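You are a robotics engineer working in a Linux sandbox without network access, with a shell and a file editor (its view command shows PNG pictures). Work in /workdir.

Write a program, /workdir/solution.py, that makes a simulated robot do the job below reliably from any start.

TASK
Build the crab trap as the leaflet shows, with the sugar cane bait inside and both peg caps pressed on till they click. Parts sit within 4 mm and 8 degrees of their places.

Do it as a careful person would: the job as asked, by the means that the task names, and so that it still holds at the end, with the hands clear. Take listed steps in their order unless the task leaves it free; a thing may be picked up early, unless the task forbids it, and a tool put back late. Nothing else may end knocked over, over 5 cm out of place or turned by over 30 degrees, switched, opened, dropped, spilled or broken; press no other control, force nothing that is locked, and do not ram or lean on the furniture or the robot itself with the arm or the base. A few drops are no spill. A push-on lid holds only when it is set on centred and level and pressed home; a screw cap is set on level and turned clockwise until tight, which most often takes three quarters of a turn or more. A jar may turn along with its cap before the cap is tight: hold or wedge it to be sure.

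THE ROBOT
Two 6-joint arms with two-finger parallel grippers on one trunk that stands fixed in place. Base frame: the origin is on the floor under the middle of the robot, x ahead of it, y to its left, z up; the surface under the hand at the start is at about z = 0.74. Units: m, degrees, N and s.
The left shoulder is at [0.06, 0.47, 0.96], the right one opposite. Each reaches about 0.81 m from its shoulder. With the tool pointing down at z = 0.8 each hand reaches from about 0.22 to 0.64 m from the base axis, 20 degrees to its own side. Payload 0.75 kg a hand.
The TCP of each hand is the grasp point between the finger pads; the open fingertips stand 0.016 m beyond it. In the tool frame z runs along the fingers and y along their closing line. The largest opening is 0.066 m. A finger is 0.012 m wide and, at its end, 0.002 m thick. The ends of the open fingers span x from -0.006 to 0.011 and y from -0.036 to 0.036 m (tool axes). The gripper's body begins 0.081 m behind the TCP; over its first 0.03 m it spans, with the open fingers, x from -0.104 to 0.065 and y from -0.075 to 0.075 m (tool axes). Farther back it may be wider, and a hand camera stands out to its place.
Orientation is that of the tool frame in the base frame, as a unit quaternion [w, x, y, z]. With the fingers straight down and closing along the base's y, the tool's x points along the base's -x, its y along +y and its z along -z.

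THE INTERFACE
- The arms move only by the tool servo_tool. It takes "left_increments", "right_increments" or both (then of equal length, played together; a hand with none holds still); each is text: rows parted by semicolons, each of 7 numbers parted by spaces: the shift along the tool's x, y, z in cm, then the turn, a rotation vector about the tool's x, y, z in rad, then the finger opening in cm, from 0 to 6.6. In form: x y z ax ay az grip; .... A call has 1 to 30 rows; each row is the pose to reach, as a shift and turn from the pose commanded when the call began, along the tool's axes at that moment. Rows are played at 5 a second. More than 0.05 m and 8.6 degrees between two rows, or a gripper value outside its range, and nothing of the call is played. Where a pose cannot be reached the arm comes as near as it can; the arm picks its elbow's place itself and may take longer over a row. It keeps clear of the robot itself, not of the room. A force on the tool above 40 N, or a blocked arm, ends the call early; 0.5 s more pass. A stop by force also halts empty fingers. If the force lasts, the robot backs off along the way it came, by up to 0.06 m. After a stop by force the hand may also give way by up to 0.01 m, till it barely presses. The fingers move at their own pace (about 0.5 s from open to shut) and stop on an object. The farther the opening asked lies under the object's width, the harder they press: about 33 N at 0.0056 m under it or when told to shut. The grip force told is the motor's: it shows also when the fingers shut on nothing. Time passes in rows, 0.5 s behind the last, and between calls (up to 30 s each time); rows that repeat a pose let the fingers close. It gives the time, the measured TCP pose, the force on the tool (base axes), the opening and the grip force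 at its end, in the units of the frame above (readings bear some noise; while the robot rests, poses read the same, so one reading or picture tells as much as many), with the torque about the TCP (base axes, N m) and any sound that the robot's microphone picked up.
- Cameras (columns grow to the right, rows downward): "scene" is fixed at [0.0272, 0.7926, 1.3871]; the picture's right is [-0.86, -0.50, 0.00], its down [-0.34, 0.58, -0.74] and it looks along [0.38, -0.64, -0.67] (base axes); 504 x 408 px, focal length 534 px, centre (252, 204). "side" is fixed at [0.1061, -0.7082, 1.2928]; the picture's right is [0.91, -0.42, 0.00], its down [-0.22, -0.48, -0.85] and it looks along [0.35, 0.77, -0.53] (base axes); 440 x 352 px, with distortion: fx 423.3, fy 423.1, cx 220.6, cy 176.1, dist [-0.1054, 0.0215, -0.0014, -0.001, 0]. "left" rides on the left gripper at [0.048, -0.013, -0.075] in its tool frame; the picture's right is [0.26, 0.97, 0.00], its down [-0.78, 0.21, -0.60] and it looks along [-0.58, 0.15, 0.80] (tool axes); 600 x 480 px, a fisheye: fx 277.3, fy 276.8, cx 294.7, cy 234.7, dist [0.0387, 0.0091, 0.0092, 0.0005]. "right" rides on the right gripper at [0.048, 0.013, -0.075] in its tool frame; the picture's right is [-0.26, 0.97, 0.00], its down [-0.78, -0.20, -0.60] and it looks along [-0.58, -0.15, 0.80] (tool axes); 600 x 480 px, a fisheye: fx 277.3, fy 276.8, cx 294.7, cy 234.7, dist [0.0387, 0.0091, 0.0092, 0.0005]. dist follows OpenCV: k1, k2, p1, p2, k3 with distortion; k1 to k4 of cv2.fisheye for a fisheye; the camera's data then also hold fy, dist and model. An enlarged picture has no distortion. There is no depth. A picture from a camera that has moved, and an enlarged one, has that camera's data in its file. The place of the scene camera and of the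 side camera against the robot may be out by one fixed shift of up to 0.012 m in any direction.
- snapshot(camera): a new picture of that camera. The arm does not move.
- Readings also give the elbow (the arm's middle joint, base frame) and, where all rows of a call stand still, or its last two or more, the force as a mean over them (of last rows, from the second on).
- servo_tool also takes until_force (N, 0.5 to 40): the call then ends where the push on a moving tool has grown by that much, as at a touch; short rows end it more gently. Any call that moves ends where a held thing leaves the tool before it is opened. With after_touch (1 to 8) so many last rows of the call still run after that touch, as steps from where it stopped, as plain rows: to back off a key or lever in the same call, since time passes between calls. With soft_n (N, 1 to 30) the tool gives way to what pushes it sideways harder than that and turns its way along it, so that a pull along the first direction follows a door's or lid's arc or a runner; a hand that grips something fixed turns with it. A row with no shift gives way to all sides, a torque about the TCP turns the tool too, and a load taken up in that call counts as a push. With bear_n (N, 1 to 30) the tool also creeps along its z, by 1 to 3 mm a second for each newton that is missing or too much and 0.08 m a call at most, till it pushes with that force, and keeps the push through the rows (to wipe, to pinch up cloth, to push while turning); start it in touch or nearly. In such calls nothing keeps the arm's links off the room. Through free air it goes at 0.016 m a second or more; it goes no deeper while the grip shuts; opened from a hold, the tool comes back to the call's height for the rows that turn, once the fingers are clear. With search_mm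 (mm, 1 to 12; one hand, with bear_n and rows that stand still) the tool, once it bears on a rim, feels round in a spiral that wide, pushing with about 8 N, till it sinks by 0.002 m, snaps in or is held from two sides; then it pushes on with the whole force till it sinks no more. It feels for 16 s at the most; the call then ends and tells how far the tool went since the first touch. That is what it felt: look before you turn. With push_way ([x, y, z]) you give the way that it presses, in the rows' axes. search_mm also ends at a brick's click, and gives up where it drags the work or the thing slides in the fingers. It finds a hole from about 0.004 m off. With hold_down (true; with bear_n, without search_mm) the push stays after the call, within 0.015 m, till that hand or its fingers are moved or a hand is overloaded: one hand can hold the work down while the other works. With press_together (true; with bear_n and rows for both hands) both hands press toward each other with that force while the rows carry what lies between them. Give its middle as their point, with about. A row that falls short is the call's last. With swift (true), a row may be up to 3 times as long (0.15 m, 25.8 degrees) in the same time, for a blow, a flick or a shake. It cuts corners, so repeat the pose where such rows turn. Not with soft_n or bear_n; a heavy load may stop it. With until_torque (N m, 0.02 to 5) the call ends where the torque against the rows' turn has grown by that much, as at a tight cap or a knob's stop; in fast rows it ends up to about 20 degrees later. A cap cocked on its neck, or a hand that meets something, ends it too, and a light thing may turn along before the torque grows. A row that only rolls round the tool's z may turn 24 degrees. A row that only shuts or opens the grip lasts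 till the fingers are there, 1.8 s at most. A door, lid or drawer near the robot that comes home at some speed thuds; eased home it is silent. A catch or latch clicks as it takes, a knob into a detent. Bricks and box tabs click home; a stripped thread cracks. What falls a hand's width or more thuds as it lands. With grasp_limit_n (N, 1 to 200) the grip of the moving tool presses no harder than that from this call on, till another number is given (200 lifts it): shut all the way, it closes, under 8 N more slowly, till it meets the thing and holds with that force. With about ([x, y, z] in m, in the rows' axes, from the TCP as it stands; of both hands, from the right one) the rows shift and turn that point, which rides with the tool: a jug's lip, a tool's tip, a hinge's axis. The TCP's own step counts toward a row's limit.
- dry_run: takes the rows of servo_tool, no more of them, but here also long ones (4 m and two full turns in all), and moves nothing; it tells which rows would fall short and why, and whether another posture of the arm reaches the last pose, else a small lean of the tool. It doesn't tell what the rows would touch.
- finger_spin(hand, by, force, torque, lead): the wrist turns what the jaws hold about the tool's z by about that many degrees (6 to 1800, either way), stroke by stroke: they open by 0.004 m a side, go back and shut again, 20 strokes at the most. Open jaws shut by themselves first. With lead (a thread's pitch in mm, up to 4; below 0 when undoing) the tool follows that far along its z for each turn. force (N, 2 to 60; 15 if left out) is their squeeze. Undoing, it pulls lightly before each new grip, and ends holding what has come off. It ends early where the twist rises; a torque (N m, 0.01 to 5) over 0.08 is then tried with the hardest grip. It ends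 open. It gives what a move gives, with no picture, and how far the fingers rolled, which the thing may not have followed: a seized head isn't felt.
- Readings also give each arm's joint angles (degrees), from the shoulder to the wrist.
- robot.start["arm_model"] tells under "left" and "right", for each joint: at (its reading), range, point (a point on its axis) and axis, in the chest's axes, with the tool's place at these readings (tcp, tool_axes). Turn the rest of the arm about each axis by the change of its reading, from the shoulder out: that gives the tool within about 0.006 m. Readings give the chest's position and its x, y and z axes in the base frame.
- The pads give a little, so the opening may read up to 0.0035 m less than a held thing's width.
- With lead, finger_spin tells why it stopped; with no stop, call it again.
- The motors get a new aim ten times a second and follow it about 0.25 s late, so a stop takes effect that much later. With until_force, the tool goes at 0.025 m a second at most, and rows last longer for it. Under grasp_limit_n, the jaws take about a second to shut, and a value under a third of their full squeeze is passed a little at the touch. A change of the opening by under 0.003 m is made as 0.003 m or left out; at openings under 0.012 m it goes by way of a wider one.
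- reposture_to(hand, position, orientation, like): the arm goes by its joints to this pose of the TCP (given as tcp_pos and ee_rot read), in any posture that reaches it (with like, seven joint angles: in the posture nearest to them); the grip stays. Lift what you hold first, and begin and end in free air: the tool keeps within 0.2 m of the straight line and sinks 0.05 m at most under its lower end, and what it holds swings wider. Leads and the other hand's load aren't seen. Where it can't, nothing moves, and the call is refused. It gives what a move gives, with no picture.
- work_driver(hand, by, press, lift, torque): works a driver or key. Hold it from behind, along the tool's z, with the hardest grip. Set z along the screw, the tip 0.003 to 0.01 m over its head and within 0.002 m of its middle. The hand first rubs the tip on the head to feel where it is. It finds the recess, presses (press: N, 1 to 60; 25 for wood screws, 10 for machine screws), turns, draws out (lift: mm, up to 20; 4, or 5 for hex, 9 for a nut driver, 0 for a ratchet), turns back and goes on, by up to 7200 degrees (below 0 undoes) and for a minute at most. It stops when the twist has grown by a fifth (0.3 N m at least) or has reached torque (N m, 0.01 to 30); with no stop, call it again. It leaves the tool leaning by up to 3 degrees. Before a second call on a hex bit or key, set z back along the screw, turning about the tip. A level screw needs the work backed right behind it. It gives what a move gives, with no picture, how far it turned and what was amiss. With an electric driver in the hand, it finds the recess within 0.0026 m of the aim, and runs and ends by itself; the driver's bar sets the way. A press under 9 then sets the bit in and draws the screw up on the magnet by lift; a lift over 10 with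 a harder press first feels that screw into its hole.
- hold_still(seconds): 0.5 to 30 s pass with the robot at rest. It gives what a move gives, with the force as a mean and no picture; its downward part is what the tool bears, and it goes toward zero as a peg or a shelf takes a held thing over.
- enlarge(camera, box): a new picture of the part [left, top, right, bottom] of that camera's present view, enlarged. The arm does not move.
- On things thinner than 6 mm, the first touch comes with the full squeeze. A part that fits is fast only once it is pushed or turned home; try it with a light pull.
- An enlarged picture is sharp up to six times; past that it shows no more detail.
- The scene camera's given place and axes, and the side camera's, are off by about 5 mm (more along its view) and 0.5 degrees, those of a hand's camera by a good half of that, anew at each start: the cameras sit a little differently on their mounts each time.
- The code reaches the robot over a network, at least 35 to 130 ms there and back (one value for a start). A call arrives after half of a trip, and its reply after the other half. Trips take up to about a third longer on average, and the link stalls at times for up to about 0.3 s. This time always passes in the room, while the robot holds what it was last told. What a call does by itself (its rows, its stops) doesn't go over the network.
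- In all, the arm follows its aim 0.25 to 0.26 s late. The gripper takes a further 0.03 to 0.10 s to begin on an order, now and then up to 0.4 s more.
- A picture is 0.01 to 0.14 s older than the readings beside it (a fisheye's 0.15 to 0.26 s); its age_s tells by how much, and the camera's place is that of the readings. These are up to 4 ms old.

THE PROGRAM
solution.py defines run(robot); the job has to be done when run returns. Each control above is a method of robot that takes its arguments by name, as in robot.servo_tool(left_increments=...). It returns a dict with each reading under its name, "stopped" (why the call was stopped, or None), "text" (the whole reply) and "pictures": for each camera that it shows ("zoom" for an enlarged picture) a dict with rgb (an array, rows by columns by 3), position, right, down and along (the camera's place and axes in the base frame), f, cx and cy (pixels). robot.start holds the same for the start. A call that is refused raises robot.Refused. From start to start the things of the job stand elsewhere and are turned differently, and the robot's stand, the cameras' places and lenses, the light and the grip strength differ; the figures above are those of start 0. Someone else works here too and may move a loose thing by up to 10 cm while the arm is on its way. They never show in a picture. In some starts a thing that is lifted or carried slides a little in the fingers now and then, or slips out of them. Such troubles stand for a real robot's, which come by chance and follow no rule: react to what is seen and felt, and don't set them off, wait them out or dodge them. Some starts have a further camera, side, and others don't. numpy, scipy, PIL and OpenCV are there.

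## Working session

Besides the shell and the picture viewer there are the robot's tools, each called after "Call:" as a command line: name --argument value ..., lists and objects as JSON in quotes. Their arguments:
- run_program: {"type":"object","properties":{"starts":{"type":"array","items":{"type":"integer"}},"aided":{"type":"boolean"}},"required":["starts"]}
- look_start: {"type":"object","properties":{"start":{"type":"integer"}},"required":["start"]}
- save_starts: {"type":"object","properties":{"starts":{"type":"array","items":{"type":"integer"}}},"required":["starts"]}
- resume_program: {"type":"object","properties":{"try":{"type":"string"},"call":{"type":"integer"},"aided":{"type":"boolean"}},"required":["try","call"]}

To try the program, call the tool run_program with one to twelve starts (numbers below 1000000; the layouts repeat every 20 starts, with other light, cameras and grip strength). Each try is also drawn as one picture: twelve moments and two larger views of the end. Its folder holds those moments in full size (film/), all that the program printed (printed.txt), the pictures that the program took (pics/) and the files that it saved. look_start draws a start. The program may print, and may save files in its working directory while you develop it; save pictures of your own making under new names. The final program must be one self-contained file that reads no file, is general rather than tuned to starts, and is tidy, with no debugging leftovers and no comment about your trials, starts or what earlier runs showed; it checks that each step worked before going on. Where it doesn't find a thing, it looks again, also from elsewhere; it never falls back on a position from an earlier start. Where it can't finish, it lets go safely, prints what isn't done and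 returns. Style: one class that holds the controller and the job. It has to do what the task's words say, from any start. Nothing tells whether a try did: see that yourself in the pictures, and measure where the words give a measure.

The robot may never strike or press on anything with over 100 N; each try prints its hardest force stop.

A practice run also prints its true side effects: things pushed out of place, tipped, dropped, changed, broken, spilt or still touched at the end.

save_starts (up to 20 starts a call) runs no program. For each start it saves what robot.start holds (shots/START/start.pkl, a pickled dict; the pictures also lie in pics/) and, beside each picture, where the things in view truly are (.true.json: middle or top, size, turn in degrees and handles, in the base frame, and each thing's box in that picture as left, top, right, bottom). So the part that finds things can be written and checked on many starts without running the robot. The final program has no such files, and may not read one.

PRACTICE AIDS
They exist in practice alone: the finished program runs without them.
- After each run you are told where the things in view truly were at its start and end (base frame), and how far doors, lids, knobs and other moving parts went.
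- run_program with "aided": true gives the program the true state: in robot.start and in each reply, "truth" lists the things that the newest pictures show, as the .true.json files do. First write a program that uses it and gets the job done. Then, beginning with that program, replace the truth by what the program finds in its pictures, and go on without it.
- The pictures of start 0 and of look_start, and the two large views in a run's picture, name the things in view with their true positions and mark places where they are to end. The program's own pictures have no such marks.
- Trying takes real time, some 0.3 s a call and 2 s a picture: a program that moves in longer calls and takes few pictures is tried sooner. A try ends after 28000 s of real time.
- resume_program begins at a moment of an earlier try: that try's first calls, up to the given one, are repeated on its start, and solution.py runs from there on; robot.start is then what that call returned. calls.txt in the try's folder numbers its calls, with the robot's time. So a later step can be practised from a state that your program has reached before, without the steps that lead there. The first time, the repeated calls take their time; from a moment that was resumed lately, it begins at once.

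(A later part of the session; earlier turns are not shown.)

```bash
                return poses[route]
        raise Trouble("there is no place for the frame within reach")

    def best_drag(self, route):
        """The arm and grip that take the frame farthest along a route, and how many poses far."""
        frame = self.all("frame")[0]
        grips, obstacles, best = self.grips(frame), self.obstacles(*self.trap()), (np.inf, None)
        for arm, costs in zip(self.arms, self.taking_costs(frame, grips)):
            for index in np.argsort(costs)[:min(60, np.isfinite(costs).sum())]:
                tools = route @ grips.taking[index]
                along = self.strain(arm, tools, 0, 28)
                along += self.crowding(clearance(tools, hand_balls(42), obstacles), 8.0)
                spin = joint_angles(arm.hand, tools)[:, 5]
                usable = np.isfinite(along) & (abs(np.diff(spin, prepend=spin[0])) < 90)
                count = np.argmin(np.r_[usable, False])
                if count > 1:
                    cost = (costs[index] + 0.3 * along[:count].max() + 8 * (count < len(route))
                            - 2 * count + 5 * self.leverage(route[:count], grips.taking[index]))
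                    if cost < best[0]:
                        best = (cost, (arm, grips.taking[index], count))
        return best[1]

    @staticmethod
    def leverage(route, grip):
        """How hard the bench's friction twists a grip along a route, as an arm in 100 mm."""
        steps = inverse(route[:-1]) @ route[1:]
        x, y, spin = steps[:, 0, 3], steps[:, 1, 3], 75 * steps[:, 1, 0]
        twist = (75 * spin - grip[0, 3] * y + grip[1, 3] * x) / (length(np.c_[x, y, spin]) + 1e-9)
        return abs(twist).mean() / 100

    def drag(self, arm, grip, route):
        """Takes the frame by a post and slides it along a route, with a look at every stretch.

        It lets go early where the post twists in the fingers, and gives the poses that are left.
        """
        frame = self.all("frame")[0]
        self.close_on(arm, frame, grip)
        first = hold = inverse(frame.pose) @ self.where(arm.tool)
        try:
            while len(route) > 1:
                stretch, route = np.r_[frame.pose[None], route[1:3]], route[2:] if len(route) > 2 else route[1:]
                self.follow(arm, self.paced(arm, self.angles(arm, stretch @ hold), 7.0), rest=1)
                self.attach(frame, None, level(self.where(arm.tool) @ inverse(hold), TABLE),
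                            (2, 2, 0.05, 0.02, 0.02, 4), self.where(arm.tool)[:3, 3])
                seen = self.look(arm, frame)[0]
                hold = inverse(frame.pose) @ self.where(arm.tool)
                hold[2, 3] = first[2, 3]
                self.note("dragged", arm, route[0], hold, first)
                if seen is False or self.astray(frame.pose, route[0]) > 28:
                    break
                if abs(heading(hold @ inverse(first))) > 9:
                    break
        finally:
            self.let_go(arm, frame)
            self.doubt(frame, (2, 2, 0, 0, 0, 2))
            self.withdraw(arm, 50)
        self.confirm(arm, frame)
        return len(route)

    @staticmethod
    def astray(pose, goal):
        """How far the frame's farthest corner is from where it should be."""
        foot = corners((-125, 125, -60, 60, 0, 0))
        return length(apply(pose, foot) - apply(goal, foot)).max()

    def slide_frame(self, steps):
        """Slides the frame to where the next step, and as many as may be, can be done."""
        frame, route = self.all("frame")[0], None
        for _ in range(12):
            if route is None or len(route) == 1 or self.astray(frame.pose, route[0]) > 20:
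                route = self.frame_route(steps)
                self.note("route", len(route), route[-1][:2, 3], heading(route[-1]))
                if len(route) == 1:
                    return
            route[0] = frame.pose
            for thing in self.things:
                small = thing.kind in SMALL and not thing.fitted
                if small and self.in_the_way(route[1:], thing, 12).any():
                    self.set_aside(thing, route=route)
            choice = self.best_drag(route)
            if choice is None:
                route = None
                continue
            arm, grip, count = choice
            route = route[count - self.drag(arm, grip, route[:count]):]
            if len(route) == 1 and self.astray(frame.pose, route[0]) < 14 and self.best_way(steps[0]):
                return
        raise Trouble("the frame does not come within reach")

'''
open(p,'w').write(s)

p='src/h_hand.py'; s=open(p).read()
a=s.index('    def confirm('); b=s.index('    def headroom(')
s=s[:a]+'''    def confirm(self, arm, thing, afresh=False):
        """Looks, and makes sure that a thing stands about as it was thought to."""
        before = thing.pose
        if not self.study(self.view(arm), [thing], [thing] * afresh)[0]:
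            raise Trouble(f"the {thing.kind} is not where it was", thing)
        change = difference(thing.pose, before)
        if length(change[:3]) > 22 or length(change[3:]) > 0.3:
            raise Trouble(f"the {thing.kind} stands otherwise than it seemed")

    def close_on(self, arm, thing, grip):
        """Brings the open fingers round a thing and shuts them on it."""
        width, pose = GRIPS[thing.kind][0], self.where(thing) @ grip
        self.make_way(arm)
        self.travel(arm, shift(z=self.headroom(arm, pose, 55)) @ pose, width + 26)
        self.doubt(thing, (2, 2, 0, 0, 0, 1))
        self.confirm(arm, thing, afresh=thing.kind not in PLATES)
        self.glide(arm, self.where(thing) @ grip, 10, width + 18)
        self.confirm(arm, thing)
        self.settle(arm, self.where(thing) @ grip)
        self.grip(arm, 0, 3)
        if not self.holds(arm, thing):
            raise Trouble(f"the fingers did not shut on the {thing.kind}", thing)

    @staticmethod
    def holds(arm, thing):
        return abs(arm.width - GRIPS[thing.kind][0]) < 3.5

'''+s[b:]
s=s.replace('''        arm.held = thing
''','''        arm.held, thing.home = thing, thing.pose
''')
a=s.index('    def target('); b=s.index('    def offset(')
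s=s[:a]+'''    def target(self, way, gate):
        """The axes of a way's base, shifted by as much as the gate's host is off its own seat."""
        point, pose = way.seat[:3, 3] + (gate.x, 0, gate.rim), self.where(way.base)
        for host in self.all(gate.host):
            pose = pose @ shift(*apply(host.pose @ inverse(host.seat), point) - point)
        return pose

'''+s[b:]
s=s.replace("from its seat, in the frame's axes.","from its seat, in the base's axes.")
s=s.replace('''        aside = np.interp(height, *DETOURS.get(way.thing.kind, ((0,), (0,))))
''','''        detour = DETOURS.get(way.thing.kind) if way.base in self.all("frame") else None
        aside = np.interp(height, *detour) if detour else 0.0
''')
a=s.index('    def watch(')
s=s[:a]+'''    def watch(self, way, touched):
        """Looks at the held part and at what it goes into, which a touch may have shifted."""
        arm, thing, share = way.arm, way.thing, 1.0 if touched else 0.2
        hosts = [host for gate in way.gates for host in self.all(gate.host)]
        frames = [frame for frame in self.all("frame") if frame is way.base]
        if arm.width < GRIPS[thing.kind][0] - 4:
            raise Trouble(f"the {thing.kind} slipped out of the fingers")
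        self.doubt(thing, share * np.array((0.3, 0.05, 0.3, 0.1, 2, 0.1)), pivot=PAD)
        for frame in frames:
            self.doubt(frame, share * np.array((1, 1, 0, 0, 0, 0.5)))
        for host in hosts:
            self.doubt(host, share * np.full(6, 0.3))
        held, *others = self.look(arm, thing, *frames, *hosts)
        if held is False:
            self.doubt(thing, (8, 0.3, 8, 1, 15, 1), pivot=PAD)
            held, *others = self.look(arm, thing, *frames, *hosts)
        self.note("off", way)
        if frames and others[0] is False and way.tries < 2:
            raise Trouble("the frame is not where it was", way.base)

    def passed(self, way, gate):
        x, y, z = self.offset(way, gate)
        return gate is OPEN_GATE or z < gate.rim - 3 and abs(x) < 5 and abs(y) < 3

    def lower(self, way, gate, height, pace):
        """Lowers the part along its way in."""
        heights = np.linspace(self.offset(way, gate)[2], height, 12)[1:]
        poses = np.array([self.where(way.arm.tool)] + [self.aim(way, gate, h) for h in heights])
        self.follow(way.arm, self.paced(way.arm, self.angles(way.arm, poses), pace))

    def thread(self, way):
        """Leads the held part through its gates, with a look before and after each."""
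        arm, gates, touched = way.arm, way.gates, False
        above = self.aim(way, gates[0], gates[0].rim)
        self.travel(arm, shift(z=self.headroom(arm, above, 22)) @ above)
        for _ in range(14):
            self.watch(way, touched)
            gate = next((gate for gate in gates if not self.passed(way, gate)), None)
            if gate is None:
                return
            gap = self.offset(way, gate)[2] - gate.rim
            touched = 2 < gap < 14 and length(self.offset(way, gate)[:2]) < 12 and not touched
            if touched:
                self.lower(way, gate, gate.rim + 4, 2)
                self.settle(arm, self.aim(way, gate, gate.rim + 4), 0.8, tries=3)
                self.rub(way, gate)
                continue
            if gap < 6:
                self.withdraw(arm, 7 - gap)
            if length(self.offset(way, gate)[:2]) > 15:
                self.travel(arm, self.aim(way, gate, gate.rim + 12))
            else:
                self.lower(way, gate, gate.rim + 9, 4)
        raise Trouble(f"the {way.thing.kind} does not go in")

    def sink(self, way):
        """Lowers a threaded part until it is seated or goes no farther."""
        gate, before = way.gates[-1], np.inf
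        while 0.8 < (now := self.offset(way, gate)[2]) < before - 1:
            self.lower(way, gate, now - 30 if now > 36 else -1.5, 5)
            before = now

    def press(self, way):
        """Presses a cap ever harder, toward the inside of the frame's foot, until it clicks."""
        arm = way.arm
        q, point = arm.q + arm.offsets, self.where(way.thing)[:3, 3]
        push = unit(apply(way.base.pose, way.seat[:3, 3] * (0.9, 0.8, 0)) - point)
        bend = np.degrees(push @ jacobian(arm.hand, q, point)[:3] / 1000 / JOINT_STIFFNESS)
        arm.slide = np.clip(10 * bend, -1, 1)
        for force in range(6, 43, 6):
            reply = self.send(arm, [self.commanded(arm, q + force * bend)] * 2)
            self.note("press", way, force, force * bend, arm.q + arm.offsets - q)
            if self.clicked() or reply["stopped"]:
                break
        self.send(arm, [self.commanded(arm, q)] * 2)

    def clicked(self):
        return any("snap" in sound or "click" in sound for sound in self.sounds)

    def seat(self, way):
        """Brings the held part home, and makes sure that it is there."""
        thing, gate = way.thing, way.gates[-1]
        snaps = thing.kind == "cap" and gate is not OPEN_GATE
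        self.thread(way)
        self.sounds.clear()
        for attempt in range(3):
            if attempt:
                self.rub(way, SimpleNamespace(**{**vars(gate), "rim": self.offset(way, gate)[2] - 1}))
            self.sink(way)
            if snaps:
                self.press(way)
            self.watch(way, True)
            x, y, z = self.offset(way, gate)
            if self.clicked() if snaps else z < 3.5:
                return
        raise Trouble(f"the {thing.kind} does not go home")

    def release(self, way):
        """Lets a seated part go and lifts the hand clear."""
        arm, thing = way.arm, way.thing
        pose = level(self.where(thing), (self.where(way.base) @ way.seat)[2, 3])
        self.let_go(arm, thing)
        if way.base in self.all("frame"):
            thing.fitted, thing.seat = True, way.seat
            self.attach(thing, way.base, way.seat, (0.7, 0.7, 0.3, 0.3, 0.3, 0.5))
            self.doubt(way.base, (1, 1, 0, 0, 0, 0.5))
        else:
            self.attach(thing, None, pose, (3, 3, 0.05, 0.02, 0.02, 3))
        self.withdraw(arm, 60)

    def carry(self, way):
        """Takes a part and seats it, lifting it out for a new try where that fails."""
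        arm, thing = way.arm, way.thing
        self.take(way)
        for way.tries in range(3):
            try:
                self.seat(way)
                return self.release(way)
            except Trouble as trouble:
                self.note("trouble", trouble)
                if way.tries == 2 or arm.held is None or arm.width < GRIPS[thing.kind][0] - 4:
                    raise
                self.withdraw(arm, max(10, way.gates[0].rim + 15 - self.offset(way, way.gates[0])[2]))
                if way.base:
                    self.seek(way.base, [arm])

    def set_aside(self, thing, **aims):
        """Stands a part upright on a free spot of the bench."""
        way = self.way_aside(thing, **aims)
        thing.relays += 1
        if way is None:
            raise Trouble(f"there is no free spot for the {thing.kind}")
        self.note("aside", thing.kind, way.arm.hand, way.seat[:2, 3], way.cost)
        self.carry(way)
        self.confirm(way.arm, thing, afresh=True)

    def put_back(self, arm):
        """Returns the part in a hand to where it was taken from."""
        thing = arm.held
        gate = HOME_GATES.get(thing.kind, OPEN_GATE)
        base = None if gate is OPEN_GATE else self.all("rack" if thing.kind in PLATES else "tray")[0]
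        way = SimpleNamespace(arm=arm, thing=thing, base=base, gates=[gate], tries=0,
                              seat=inverse(self.where(base)) @ thing.home)
        self.withdraw(arm, 130)
        self.seat(way)
        self.release(way)

    # ---- The job ----

    def prepare(self, steps):
        """Gives a way to fit the next part, once the frame and the part stand right for it."""
        way = self.best_way(steps[0])
        if way is None or way.cost > 20 or len(steps) == len(STEPS) - 1 and not self.slid:
            self.slid = True
            self.slide_frame(steps)
            way = self.best_way(steps[0])
        while way and way.relay:
            self.set_aside(way.thing, wanted=way)
            way = self.best_way(steps[0])
        if way is None:
            raise Trouble(f"the {steps[0]} is out of reach")
        return way

    def fit_part(self, way):
        """Fits a part, and checks that it has stayed in its seat."""
        thing, frame = way.thing, way.base
        self.note("way", way)
        self.carry(way)
        seen = self.look(way.arm, frame, thing)
        self.note("placed", way, seen)
        if seen[1] is False and not self.in_place(thing):
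            thing.fitted = False
            self.attach(thing, None, self.where(thing), (5, 5, 5, 5, 5, 5))
            raise Trouble(f"the {thing.kind} has not stayed in its seat", thing)

    def in_place(self, part):
        """Whether a fitted part shows in its seat, or at least not amiss, from some side."""
        results = []
        for tilt, spin in ((10, 0), (30, 45), (30, -45)):
            view = self.lookout(self.arms, apply(self.where(part), part.shape.middle), 260, tilt, spin)
            results += self.study(view, [part.parent, part])[1:] if view else []
            if True in results:
                return True
        return False not in results

    def recover(self, trouble):
        """Frees the hands after a trouble, and finds again what was lost by it."""
        lost = trouble.lost
        for arm in self.arms:
            thing = arm.held
            if thing and arm.width > GRIPS[thing.kind][0] - 4:
                self.put_back(arm)
                continue
            if thing:
                arm.held, lost = None, thing
                self.attach(thing, None, level(self.where(thing), TABLE), (9, 9, 0.05, 0.02, 0.02, 9))
            if self.where(arm.tool)[2, 3] < TABLE + 200:
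                self.grip(arm, max(arm.opening, arm.width + 12), 2)
                self.withdraw(arm, 70)
        if lost:
            self.seek(lost, self.arms)

    def do_step(self, steps):
        """Does the first of these steps, trying anew after each trouble."""
        for attempt in range(7):
            try:
                return self.fit_part(self.prepare(steps))
            except Trouble as trouble:
                self.note("trouble", trouble)
                self.recover(trouble)
                if attempt == 6:
                    raise

    def build(self):
        """Does the whole job, or as much of it as can be done."""
        steps = list(STEPS)
        try:
            for arm in self.arms:
                self.calibrate_mount(self.view(arm, self.robot.start["pictures"][arm.hand]))
            self.survey()
            while steps:
                self.do_step(steps)
                steps.pop(0)
            print("The crab trap is built.")
        except (Trouble, self.robot.Refused) as trouble:
            print(f"Stopped, because {trouble}. Not fitted: {', '.join(steps)}.")
        self.make_way(None)
'''
open(p,'w').write(s)
p='src/c_vision.py'; s=open(p).read()
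s=s.replace("        self.nodes, self.things, self.sounds = [], [], []\n","        self.nodes, self.things, self.sounds, self.slid = [], [], [], False\n"); open(p,'w').write(s)
E
cat > dev/t_plan.py <<'E'
from load import *
import os
class R:
    def __init__(s,st): s.start=st
def world(s):
    b=CrabTrapBuilder(R(start(s)))
    for k,T,t in layout(s):
        if t and t['tilt']>45:
            sh=b.shapes[k]; T=shift(*T[:2,3],740+sh.size[0]/2)@turn('z',float(os.environ.get('LY',0)))@turn('y',90)@shift(*-sh.middle)
        b.new_thing(k,T)
    return b
if __name__=='__main__':
  for s in map(int,sys.argv[1:]):
    b=world(s); fr=b.all('frame')[0]; out=[]; t0=time.time()
    def drag(arm,grip,route): out.append('DRAG(%s%d %d,%d,%.0f>%d,%d,%.0f L%.1f)'%(arm.hand[0],len(route),*route[0][:2,3],heading(route[0]),*route[-1][:2,3],heading(route[-1]),b.leverage(route,grip))); fr.pose=route[-1].copy(); return 1
    def carry(w):
        t=w.thing
        if w.base: t.parent=fr; t.pose=t.seat=w.seat; t.fitted=True; out.append('%s%s%.0f'%(t.kind[:2],w.arm.hand[0].upper(),w.cost)+('AB'[int(w.tool[0,0]<0)] if t.kind=='board' else ''))
        else: out.append('ASIDE(%s %s %d,%d>%d,%d)'%(t.kind,w.arm.hand[0],*t.pose[:2,3],*w.seat[:2,3])); t.pose=w.seat
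    b.drag=drag; b.carry=carry; b.confirm=lambda *a,**k:None
    for i,kind in enumerate(STEPS):
        try: carry(b.prepare(STEPS[i:]))
        except Trouble as e: out.append('!!! '+str(e)); break
    print(s,'%.0fs'%(time.time()-t0),' '.join(out),flush=True)
E
cat > dev/t_plan.sh <<'E'
(python3 dev/t_plan.py 0 1 2 3 4 5 6 7 8 9 > /tmp/a.txt 2>&1 & python3 dev/t_plan.py 10 11 12 13 14 15 16 17 18 19 > /tmp/b.txt 2>&1; wait); cat /tmp/a.txt /tmp/b.txt
E
bash dev/t_plan.sh
```

```text
0 7s baL1 DRAG(r5 402,-8,19>354,-8,3 L0.3) boR2B boR2B grR1 roL2 caL3 caL3 doR6 reL1 leL2 stL3
1 3s !!! there is no place for the frame within reach
2 10s baL2 ASIDE(cap l 393,132>360,182) DRAG(r16 561,34,-94>393,-14,-94 L0.4) boR1A boR1A DRAG(l13 393,-14,-94>453,22,-14 L0.9) grR6 roL2 caL3 caL3 doR10 reL2 leL4 stL3
3 10s baL1 DRAG(l12 377,99,-81>329,15,7 L0.5) boR2B boR2B grR1 roL2 caL3 caL3 DRAG(l6 329,15,7>341,63,-33 L1.1) doR5 reL2 !!! there is no place for the frame within reach
4 6s baL1 DRAG(l16 432,103,-83>324,7,5 L0.5) boR2B boR2B grR1 roL2 caL3 caL4 doR7 reL3 leL2 stL2
5 6s baL1 DRAG(r7 411,-12,-28>339,-24,-68 L0.4) boR1A boR2A grR2 roL1 caL3 caL3 doR4 reL1 leL1 stL2
6 10s baL1 DRAG(l20 509,132,-95>341,48,-95 L0.9) boR1A boR3A DRAG(l19 341,48,-95>425,72,1 L0.7) grR7 roL2 caL3 caL3 DRAG(l10 425,72,1>389,132,-63 L0.9) doR5 reL1 leL2 stL2
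7 7s baL1 DRAG(l8 423,-9,-80>339,-21,-64 L0.8) boR1A boR2A grR2 roL1 caL3 caL3 doR4 DRAG(r5 339,-21,-64>363,-9,-88 L0.9) reR3 leL2 stL2
8 6s baL1 DRAG(l26 510,146,-84>330,-10,92 L0.5) DRAG(r4 330,-10,92>330,-46,92 L0.4) boR1B boR2B grR6 roL2 caL6 !!! there is no place for the frame within reach
9 7s baL2 ASIDE(cap r 266,-2>260,-118) DRAG(l11 430,98,177>334,26,121 L0.4) boR2A boR3B grR1 roL2 caR3 caL5 doR6 reL3 leL2 stL3
10 7s baL2 DRAG(r6 365,-82,-6>329,-70,-38 L0.3) boR1A boR2A grR1 roL2 caL4 caL4 doR4 reL4 leL3 stL3
11 7s baL2 DRAG(l13 315,61,80>339,-11,-8 L0.5) boR2A boR3B grR1 roL2 caL3 caL4 doR8 reL1 leL2 stL2
12 6s baL1 DRAG(l8 334,83,0>322,-1,-8 L1.0) boR2A boR3B grR1 roL2 caL3 caL4 doR5 reL1 leL3 stL2
13 7s baL2 DRAG(r9 382,40,58>322,-20,-6 L0.6) boR2A boR2B grR1 roL2 caL4 caL4 doR5 !!! there is no place for the frame within reach
14 7s baL1 ASIDE(cap r 334,-87>275,-138) DRAG(l5 437,-6,-89>389,-18,-73 L0.6) boR1A boR2A grR4 roL1 caL3 caL5 doR4 reL1 leL2 stL3
15 10s baL3 DRAG(l16 511,92,163>391,20,-93 L0.5) boR1A DRAG(l32 391,20,-93>379,44,91 L0.6) boR6A grR25 roL2 caL3 caL6 DRAG(l16 379,44,91>475,140,-13 L0.6) DRAG(l8 475,140,-13>427,128,-69 L0.5) doR6 reL1 leL2 stL2
16 6s baR2 DRAG(r7 474,-82,9>402,-22,-7 L0.4) boR2B boR3B grR1 roL2 caL4 caL4 doR6 reL2 leL4 stL3
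17 7s baL1 ASIDE(cap l 335,191>260,217) DRAG(l14 436,81,-93>352,21,3 L0.5) boR2B boR3B grR1 roL2 caL3 caL3 doR6 reL1 leL2 stL2
18 7s baL2 ASIDE(cap l 421,149>310,202) DRAG(r23 533,93,-97>329,-75,-89 L0.5) boR1A boR2A grR3 roL2 caL3 caL3 doR4 reL1 leL3 stL3
19 9s baL1 ASIDE(rest l 306,116>255,157) DRAG(r12 418,103,85>334,19,5 L0.5) boR2B boR3B grR1 roL2 caL3 caL4 DRAG(l3 334,19,5>334,43,-11 L1.3) doR6 DRAG(r2 334,43,-11>346,31,-11 L0.3) reL1 leL2 stL2
```

```bash
cd /workdir; ls; ls src dev; wc -l src/*; cat src/a_head.py
```

```text
__pycache__
dev
pics
runs
shots
solution.py
src
start0
dev:
basic.py
basic2.py
c0.py
cad.py
data6.py
finger.pkl
finger0.py
finger1.py
fit6.pkl
fit6.py
fr2.py
fric.py
geo.py
harness.py
jl.py
kin.py
kp.py
load.py
m1.py
m2.py
m3.py
m4.py
m5.py
m6.py
mk.sh
mont.py
p.sh
parts.py
reach.py
replay.py
showlog.py
smoke.py
sum.py
survey.py
t_bevel.py
t_crop.py
t_find.py
t_find.sh
t_hit.py
t_near.py
t_paint.py
t_plan.py
t_plan.sh
t_stiff.py
t_track.py
t_wb.py
tmp.pkl
truth.py
world.py

src:
a_head.py
b_geom.py
c_vision.py
d_find.py
e_motion.py
f_plan.py
g_frame.py
h_hand.py
y_run.py
  313 src/a_head.py
  238 src/b_geom.py
  353 src/c_vision.py
  237 src/d_find.py
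  178 src/e_motion.py
  161 src/f_plan.py
  183 src/g_frame.py
  330 src/h_hand.py
    3 src/y_run.py
 1996 total
"""Builds the crab trap with two arms, guided by the hand cameras.

Lengths are in mm and angles in degrees unless said otherwise. Poses are 4x4
matrices. Every thing has a measured shape whose edges are fitted to the
pictures; one Kalman filter holds the things' poses together with the errors of
the arms' joints and camera mounts.
"""
import itertools
from types import SimpleNamespace

import cv2
import numpy as np
from scipy.sparse import csr_matrix
from scipy.sparse.csgraph import dijkstra
from scipy.spatial.transform import Rotation

HANDS = ("left", "right")
TABLE = 740.0
DOWN = np.diag([-1.0, 1.0, -1.0, 1.0])


def shift(x=0.0, y=0.0, z=0.0):
    """Pure translation."""
    pose = np.eye(4)
    pose[:3, 3] = x, y, z
    return pose


def turn(axis, angle):
    """Rotation about the x, y or z axis; an array of angles gives an array of poses."""
    angle = np.radians(angle)
    i, j = {"x": (1, 2), "y": (2, 0), "z": (0, 1)}[axis]
    pose = np.tile(np.eye(4), np.shape(angle) + (1, 1))
    pose[..., i, i] = pose[..., j, j] = np.cos(angle)
    pose[..., j, i] = np.sin(angle)
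    pose[..., i, j] = -np.sin(angle)
    return pose


def inverse(pose):
    return np.linalg.inv(pose)


def apply(pose, points):
    """Points carried by a pose, or by each of an array of poses."""
    points = np.asarray(points, float)
    if points.ndim == 1:
        return pose[..., :3, :3] @ points + pose[..., :3, 3]
    return points @ np.swapaxes(pose[..., :3, :3], -1, -2) + pose[..., None, :3, 3]


def twisted(pose, twist):
    """The pose shifted by twist[:3] and turned about its origin by twist[3:] (rad)."""
    result = pose.copy()
    result[:3, :3] = Rotation.from_rotvec(twist[3:]).as_matrix() @ pose[:3, :3]
    result[:3, 3] += twist[:3]
    return result


def difference(goal, pose):
    """The twist that takes pose to goal."""
    rotation = Rotation.from_matrix(goal[:3, :3] @ pose[:3, :3].T)
    return np.r_[goal[:3, 3] - pose[:3, 3], rotation.as_rotvec()]


def heading(pose):
    return np.degrees(np.arctan2(pose[1, 0], pose[0, 0]))


def level(pose, height):
    """The pose stood upright at this height."""
    return shift(*pose[:2, 3], height) @ turn("z", heading(pose))


def length(vectors):
    return np.linalg.norm(vectors, axis=-1)


def unit(vectors):
    return vectors / (length(vectors)[..., None] + 1e-12)


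def both_sides(boxes):
    """The boxes and their mirror images in y."""
    return [box for x0, x1, y0, y1, z0, z1 in boxes
            for box in ((x0, x1, y0, y1, z0, z1), (x0, x1, -y1, -y0, z0, z1))]


def holed_bar(x0, x1, half_width, z0, z1, holes):
    """Boxes of a bar along x with square holes, each given as (x, half its width)."""
    boxes = []
    for x, half in holes:
        boxes.append((x0, x - half, -half_width, half_width, z0, z1))
        boxes += both_sides([(x - half, x + half, half, half_width, z0, z1)])
        x0 = x + half
    return boxes + [(x0, x1, -half_width, half_width, z0, z1)]


def grooved_posts(end, top):
    """Boxes of the frame's two posts at its +x or -x end."""
    plan = ((107.7, 124.4, 42.6, 59.2), (100.5, 107.7, 51.9, 59.2),
            (117.1, 124.4, 35.4, 42.6), (100.5, 107.7, 35.4, 42.6))
    return both_sides([(*sorted((end * x0, end * x1)), y0, y1, 15, top)
                       for x0, x1, y0, y1 in plan])


# Shapes stand on z = 0. Boxes are (x0, x1, y0, y1, z0, z1), turned pieces are
# (x, y, profile of (radius, z)) and the rims of round holes (x, y, radius, z).
PEGS = ((-112.4, 47.2), (-112.4, -47.2))
SHAPES = {
    "frame": dict(
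        paint="dark wood",
        boxes=[(-125, 125, -60, 60, 0, 15)] + grooved_posts(1, 132) + grooved_posts(-1, 91.2),
        turned=[(x, y, ((4, 91.2), (4, 112.8), (3.2, 114))) for x, y in PEGS]
        + [(-64, 0, ((2.3, 15), (2.3, 35)))]),
    "bait": dict(paint="cane", turned=[(0, 0, ((12, 0), (12, 40)))]),
    "board": dict(paint="wood", bevel=1.2, boxes=[(-106.5, 106.5, -4, 4, 0, 75)]),
    "grille": dict(
        paint="pale wood", bevel=0.6,
        boxes=[(-30.7, 30.7, -4, 4, 0, 12.5), (-30.7, 30.7, -4, 4, 62.5, 75),
               (-41.5, -30.7, -4, 4, 0, 75), (30.7, 41.5, -4, 4, 0, 75)]),
    "roof": dict(
        paint="wood", trim="pale wood",
        boxes=[(-111.5, 111.5, -60, 60, 0, 9.6)]
        + holed_bar(-76.5, 98.6, 14, 9.6, 26, ((-48.5, 6.4), (13.5, 5.9))),
        holes=[(-99, y, 4.7, 9.6) for _, y in PEGS]),
    "cap": dict(
        paint="dark wood", turned=[(0, 0, ((10.4, 0), (10.4, 16.5), (7.5, 18.8), (0.5, 20)))]),
    "door": dict(
        paint="red", bevel=0.6,
        boxes=[(-41.5, 41.5, -4, 4, 0, 126), (-41.5, -7.3, -4, 4, 126, 140),
               (7.3, 41.5, -4, 4, 126, 140)]),
    "rest": dict(
        paint="blue",
        boxes=[(-5.4, 5.4, -5.4, 5.4, 0, 20), (-8.8, 8.8, -14, 14, 20, 45.3)]
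        + both_sides([(-8.8, 8.8, 7.1, 14, 45.3, 63)])),
    "lever": dict(
        paint="green", bevel=0.3,
        boxes=[(-84, 104.5, -6, 6, 0, 12), (-47.3, -41.9, -11, 11, 0, 12),
               (-20.1, -14.7, -11, 11, 0, 12)],
        turned=[(-93, 0, ((11.4, 0), (11.4, 12)))],
        holes=[(-93, 0, 6.2, 12)]),
    "stick": dict(
        paint="white",
        turned=[(0, 0, ((4.6, 0), (4.6, 100))), (0, 0, ((11.1, 100), (11.1, 115.5), (8, 119)))]),
    "tray": dict(
        paint="pale wood",
        boxes=[(-168, 82, -22, 78, 0, 8), (22, 32, 41, 73, 8, 18), (-108, -98, 41, 73, 8, 18)]
        + holed_bar(-68, 17, 14, 8, 32, ((-51.4, 6.2), (0, 5.3)))),
    "rack": dict(
        paint="pale wood", bevel=0.7,
        boxes=[(-115, 115, -85, 85, 0, 8), (-100, 100, 4.6, 14.7, 8, 25.5),
               (-100, 100, -14.7, -4.6, 8, 25.5)]
        + both_sides([(-100, 100, 47.3, 57.4, 8, 25.5), (-100, 100, 66.6, 76.7, 8, 25.5)])),
}
SHAPES["stocked rack"] = dict(
    paint="pale wood", trim="wood", bevel=1.0,
    boxes=SHAPES["rack"]["boxes"][:1] + [(-106.5, 106.5, y - 4, y + 4, 8, 83) for y in (-62, 0)])
ROUND = ("bait", "cap", "stick")
SMALL = ("bait", "cap", "rest")
PLATES = ("board", "grille", "door")
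STANDS = ("tray", "rack")
RACK_SLOTS = (-62, 0, 62)

# The leaflet's steps, and each part's seats in the frame.
STEPS = ("bait", "board", "board", "grille", "roof", "cap", "cap", "door", "rest", "lever", "stick")
KIT = ("tray", "frame", "roof", "rack", "board", "board", "door", "grille", "lever", "stick",
       "rest", "bait", "cap", "cap")
SEATS = {
    "bait": [shift(-64, 0, 15)],
    "board": [shift(0, y, 15) for _, y in PEGS],
    "grille": [shift(-112.4, 0, 15) @ turn("z", 90)],
    "roof": [shift(-13.4, 0, 91.2)],
    "cap": [shift(x, y, 100.8) for x, y in PEGS],
    "door": [shift(112.4, 0, 15) @ turn("z", 90)],
    "rest": [shift(0, 0, 97.2)],
    "lever": [shift(31, 0, 142.5)],
    "stick": [shift(-62, 0, 55)],
}


def new_gate(rim, sways, x=0.0, pivot=None, host=None):
    """A narrow place on a part's way in, in the frame or in a host that is fitted to it.

    The part meets it with its point at x, at the height rim above the seat. It is felt for by
    these sways, which turn the part about its point at pivot where that is already held.
    """
    return SimpleNamespace(rim=rim, sways=sways, x=x, pivot=pivot, host=host)


def zigzag(across, along):
    """Sways to and fro across a slot, which spread out along it."""
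    spread = np.repeat((0, 0, 0.5, -0.5, 1, -1, 0.7, -0.7), 2)
    return np.outer((-1) ** np.arange(16), across) + np.outer(spread, along)


def star(radius):
    """Sways that pass near the middle from all sides."""
    angle = np.radians(np.arange(18) * 160)
    return np.c_[np.cos(angle), np.sin(angle)] * np.linspace(0.4, 1, 18)[:, None] * radius


GATES = {
    "bait": [new_gate(22, star(4))],
    "board": [new_gate(117, zigzag((0, 3), (0, 0)), 106.5),
              new_gate(76.2, zigzag((0, 3), (0, 0)), -106.5, pivot=106.5)],
    "grille": [new_gate(99, zigzag((0, 1), (0, 1))), new_gate(76.2, zigzag((3, 0), (0, 1.5)))],
    "roof": [new_gate(22.8, star(4.5), -99)],
    "cap": [new_gate(13.2, star(4))],
    "door": [new_gate(117, zigzag((3, 0), (0, 2)))],
    "rest": [new_gate(20, star(4), host="roof")],
    "lever": [new_gate(17.7, zigzag((0, 1), (1.5, 0)), -31, host="rest")],
    "stick": [new_gate(99.5, star(0), host="lever"), new_gate(62.2, star(1.5), host="roof")],
}
# The gates on a part's way back to where it stood: into the rack, the tray's hole or onto a top.
OPEN_GATE = new_gate(5, ())
HOME_GATES = {"stick": new_gate(24, star(2)),
              **dict.fromkeys(PLATES, new_gate(17.5, zigzag((0, 3), (0, 0))))}
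# Shifts along the frame on the way in, as (heights, shifts): they keep a part's end off the posts.
DETOURS = {"board": ((60, 70, 99, 108), (0, 1.5, 1.5, -2.5)), "roof": ((32, 40), (0, -4))}

# How a part is gripped: its width between the pads and the places (x, y, z) of the grip.
GRIPS = {
    "frame": (24, [(x, y, z) for x, z in ((112.4, 116), (-112.4, 75)) for _, y in PEGS]),
    "bait": (24, [(0, 0, 30)]),
    "board": (8, [(x, 0, 58) for x in (-62, -45, -25, 0, 25, 45, 62)]),
    "grille": (8, [(x, 0, 65) for x in (-30, -15, 0, 15, 30)]),
    "roof": (28, [(0, 0, 20.5)]),
    "cap": (21, [(0, 0, 12.5)]),
    "door": (8, [(x, 0, z) for x in (-25, 0, 25) for z in (100, 114)]),
    "rest": (28, [(0, 0, 46)]),
    "lever": (12, [(8, 0, 11), (25, 0, 11)]),
    "stick": (22, [(0, 0, 108)]),
}
PAD = np.array([3.0, 0.0, 8.0])

# The hand as balls (x, y, z, radius) in tool axes; a finger's y counts from its pad.
FINGER_BALLS = np.array([
    (0.5, 2, 13, 3), (6, 2, 13, 3), (-2, 5, 2, 5), (7, 5, 2, 5), (-4, 9, -12, 8), (7, 9, -12, 8),
    (-9, 13, -30, 10), (9, 13, -30, 10), (-17, 16, -50, 11), (0, 16, -50, 11), (17, 16, -50, 11),
    (-12, 16, -68, 10), (10, 16, -68, 10)])
BODY_BALLS = np.array(
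    [(x, y, -88, 16) for x in (-18, 10) for y in (-62, -31, 0, 31, 62)]
    + [(x, y, z, r) for x, z, r in ((55, -84, 13), (-94, -116, 20), (-72, -124, 20))
       for y in (-11, 11)]
    + [(35, 0, -90, 12), (-8, 0, -125, 36), (-5, 0, -165, 34), (0, 0, -200, 36)])

# What to keep off, in the tray's axes: the leaflets on their stands at the back of the bench,
# each a slab from (y, z) to (y, z) between two x, and the neighbours' work at both ends.
LEAFLETS = (((243, 0), (435, 265), -190, 230), ((245, 265), (437, 0), 234, 660),
            ((260, 0), (295, 195), 277, 610), ((245, 265), (437, 0), -620, -194),
            ((260, 0), (295, 195), -570, -230))
NEIGHBOURS = ((-700, -240, -60, 200, 0, 36), (-700, -310, -100, 250, 0, 70),
              (760, 1200, -100, 400, 0, 250), (234, 660, 243, 440, 0, 4))
OVERHANG = 25
BENCH = (-250, 640, -105 - OVERHANG, 243)
MAP_CELL = 2.0
# Looks at the bench, as (x, y, distance, tilt) in the tray's axes. Until the tray is seen they
# are aimed at the bench in front of the left arm.
LOOKOUTS = ((-30, 60, 440, 20), (230, 60, 440, 20), (430, 70, 440, 20), (-150, 0, 380, 5),
            (100, 0, 380, 5), (330, 0, 380, 5), (-130, 150, 340, 10), (120, 150, 340, 10),
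            (520, 120, 380, 15), (280, 100, 400, 35), (0, 60, 400, 35))
FIRST_GLANCE = shift(320, 280, TABLE) @ turn("z", -90)
ROBOT_AND_TABLE = ((-300, 172, -900, 900, 0, 833), (172, 2000, -2000, 2000, 0, TABLE))

JOINT_RANGE = np.array([(-175, 175), (-104, 70), (2, 178), (-175, 175), (-105, 126), (-175, 175)])
SHOULDERS = {"left": np.array([60.0, 470.0, 960.0]), "right": np.array([60.0, -470.0, 960.0])}
JOINT_STIFFNESS = np.array([300, 300, 300, 60, 60, 60])  # N m / rad
UPPER_ARM, FOREARM, WRIST_TO_TCP = (60.0, 0.0, 300.0), 300.0, 199.7


def joint_frames(hand, q):
    """Frames of the six joints and of the tool for joint angles q[..., 6]."""
    q = np.moveaxis(np.asarray(q, float), -1, 0)
    links = (shift(*SHOULDERS[hand]), shift(), shift(*UPPER_ARM), shift(z=FOREARM), shift(), shift())
    frames = [np.eye(4)]
    for link, axis, angle in zip(links, "zyyzyz", q):
        frames.append(frames[-1] @ link @ turn(axis, angle))
    return frames[1:] + [frames[-1] @ shift(z=WRIST_TO_TCP)]


def tool_pose(hand, q):
    return joint_frames(hand, q)[-1]


def jacobian(hand, q, point):
    """How a point on the tool shifts and turns with each joint."""
    frames = np.array(joint_frames(hand, q))
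    axes = frames[range(6), :3, (2, 1, 1, 2, 1, 2)]
    return np.c_[np.cross(axes, point - frames[:6, :3, 3]), axes].T


def joint_angles(hand, pose):
    """Elbow-up joint angles for tool poses, NaN where there are none."""
    x, y, z = np.moveaxis(apply(pose, (0, 0, -WRIST_TO_TCP)) - SHOULDERS[hand], -1, 0)
    upper, crank = np.hypot(UPPER_ARM[0], UPPER_ARM[2]), np.arctan2(UPPER_ARM[0], UPPER_ARM[2])
    cosine = (x * x + y * y + z * z - upper ** 2 - FOREARM ** 2) / (2 * upper * FOREARM)
    bend = np.arccos(np.where(abs(cosine) < 1, cosine, np.nan))
    lean = np.arctan2(np.hypot(x, y), z) - np.arctan2(FOREARM * np.sin(bend),
                                                      upper + FOREARM * np.cos(bend))
    waist, shoulder, elbow = np.degrees([np.arctan2(y, x), lean - crank, bend + crank])
    wrist = np.swapaxes(turn("z", waist) @ turn("y", shoulder + elbow), -1, -2) @ pose
    roll, pitch, spin = np.degrees([np.arctan2(wrist[..., 1, 2], wrist[..., 0, 2]),
                                    np.arccos(np.clip(wrist[..., 2, 2], -1, 1)),
                                    np.arctan2(wrist[..., 2, 1], -wrist[..., 2, 0])])
    return np.stack([waist, shoulder, elbow, roll, pitch, spin], -1)


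def reachable(q):
    """Whether joint angles keep clear of the limits, a straight elbow and a straight wrist."""
    inside = ((q > JOINT_RANGE[:, 0] + 8) & (q < JOINT_RANGE[:, 1] - 8)).all(-1)
    return inside & (q[..., 2] > 27) & (q[..., 4] > 15) & (abs(q[..., 3]) < 80)
```

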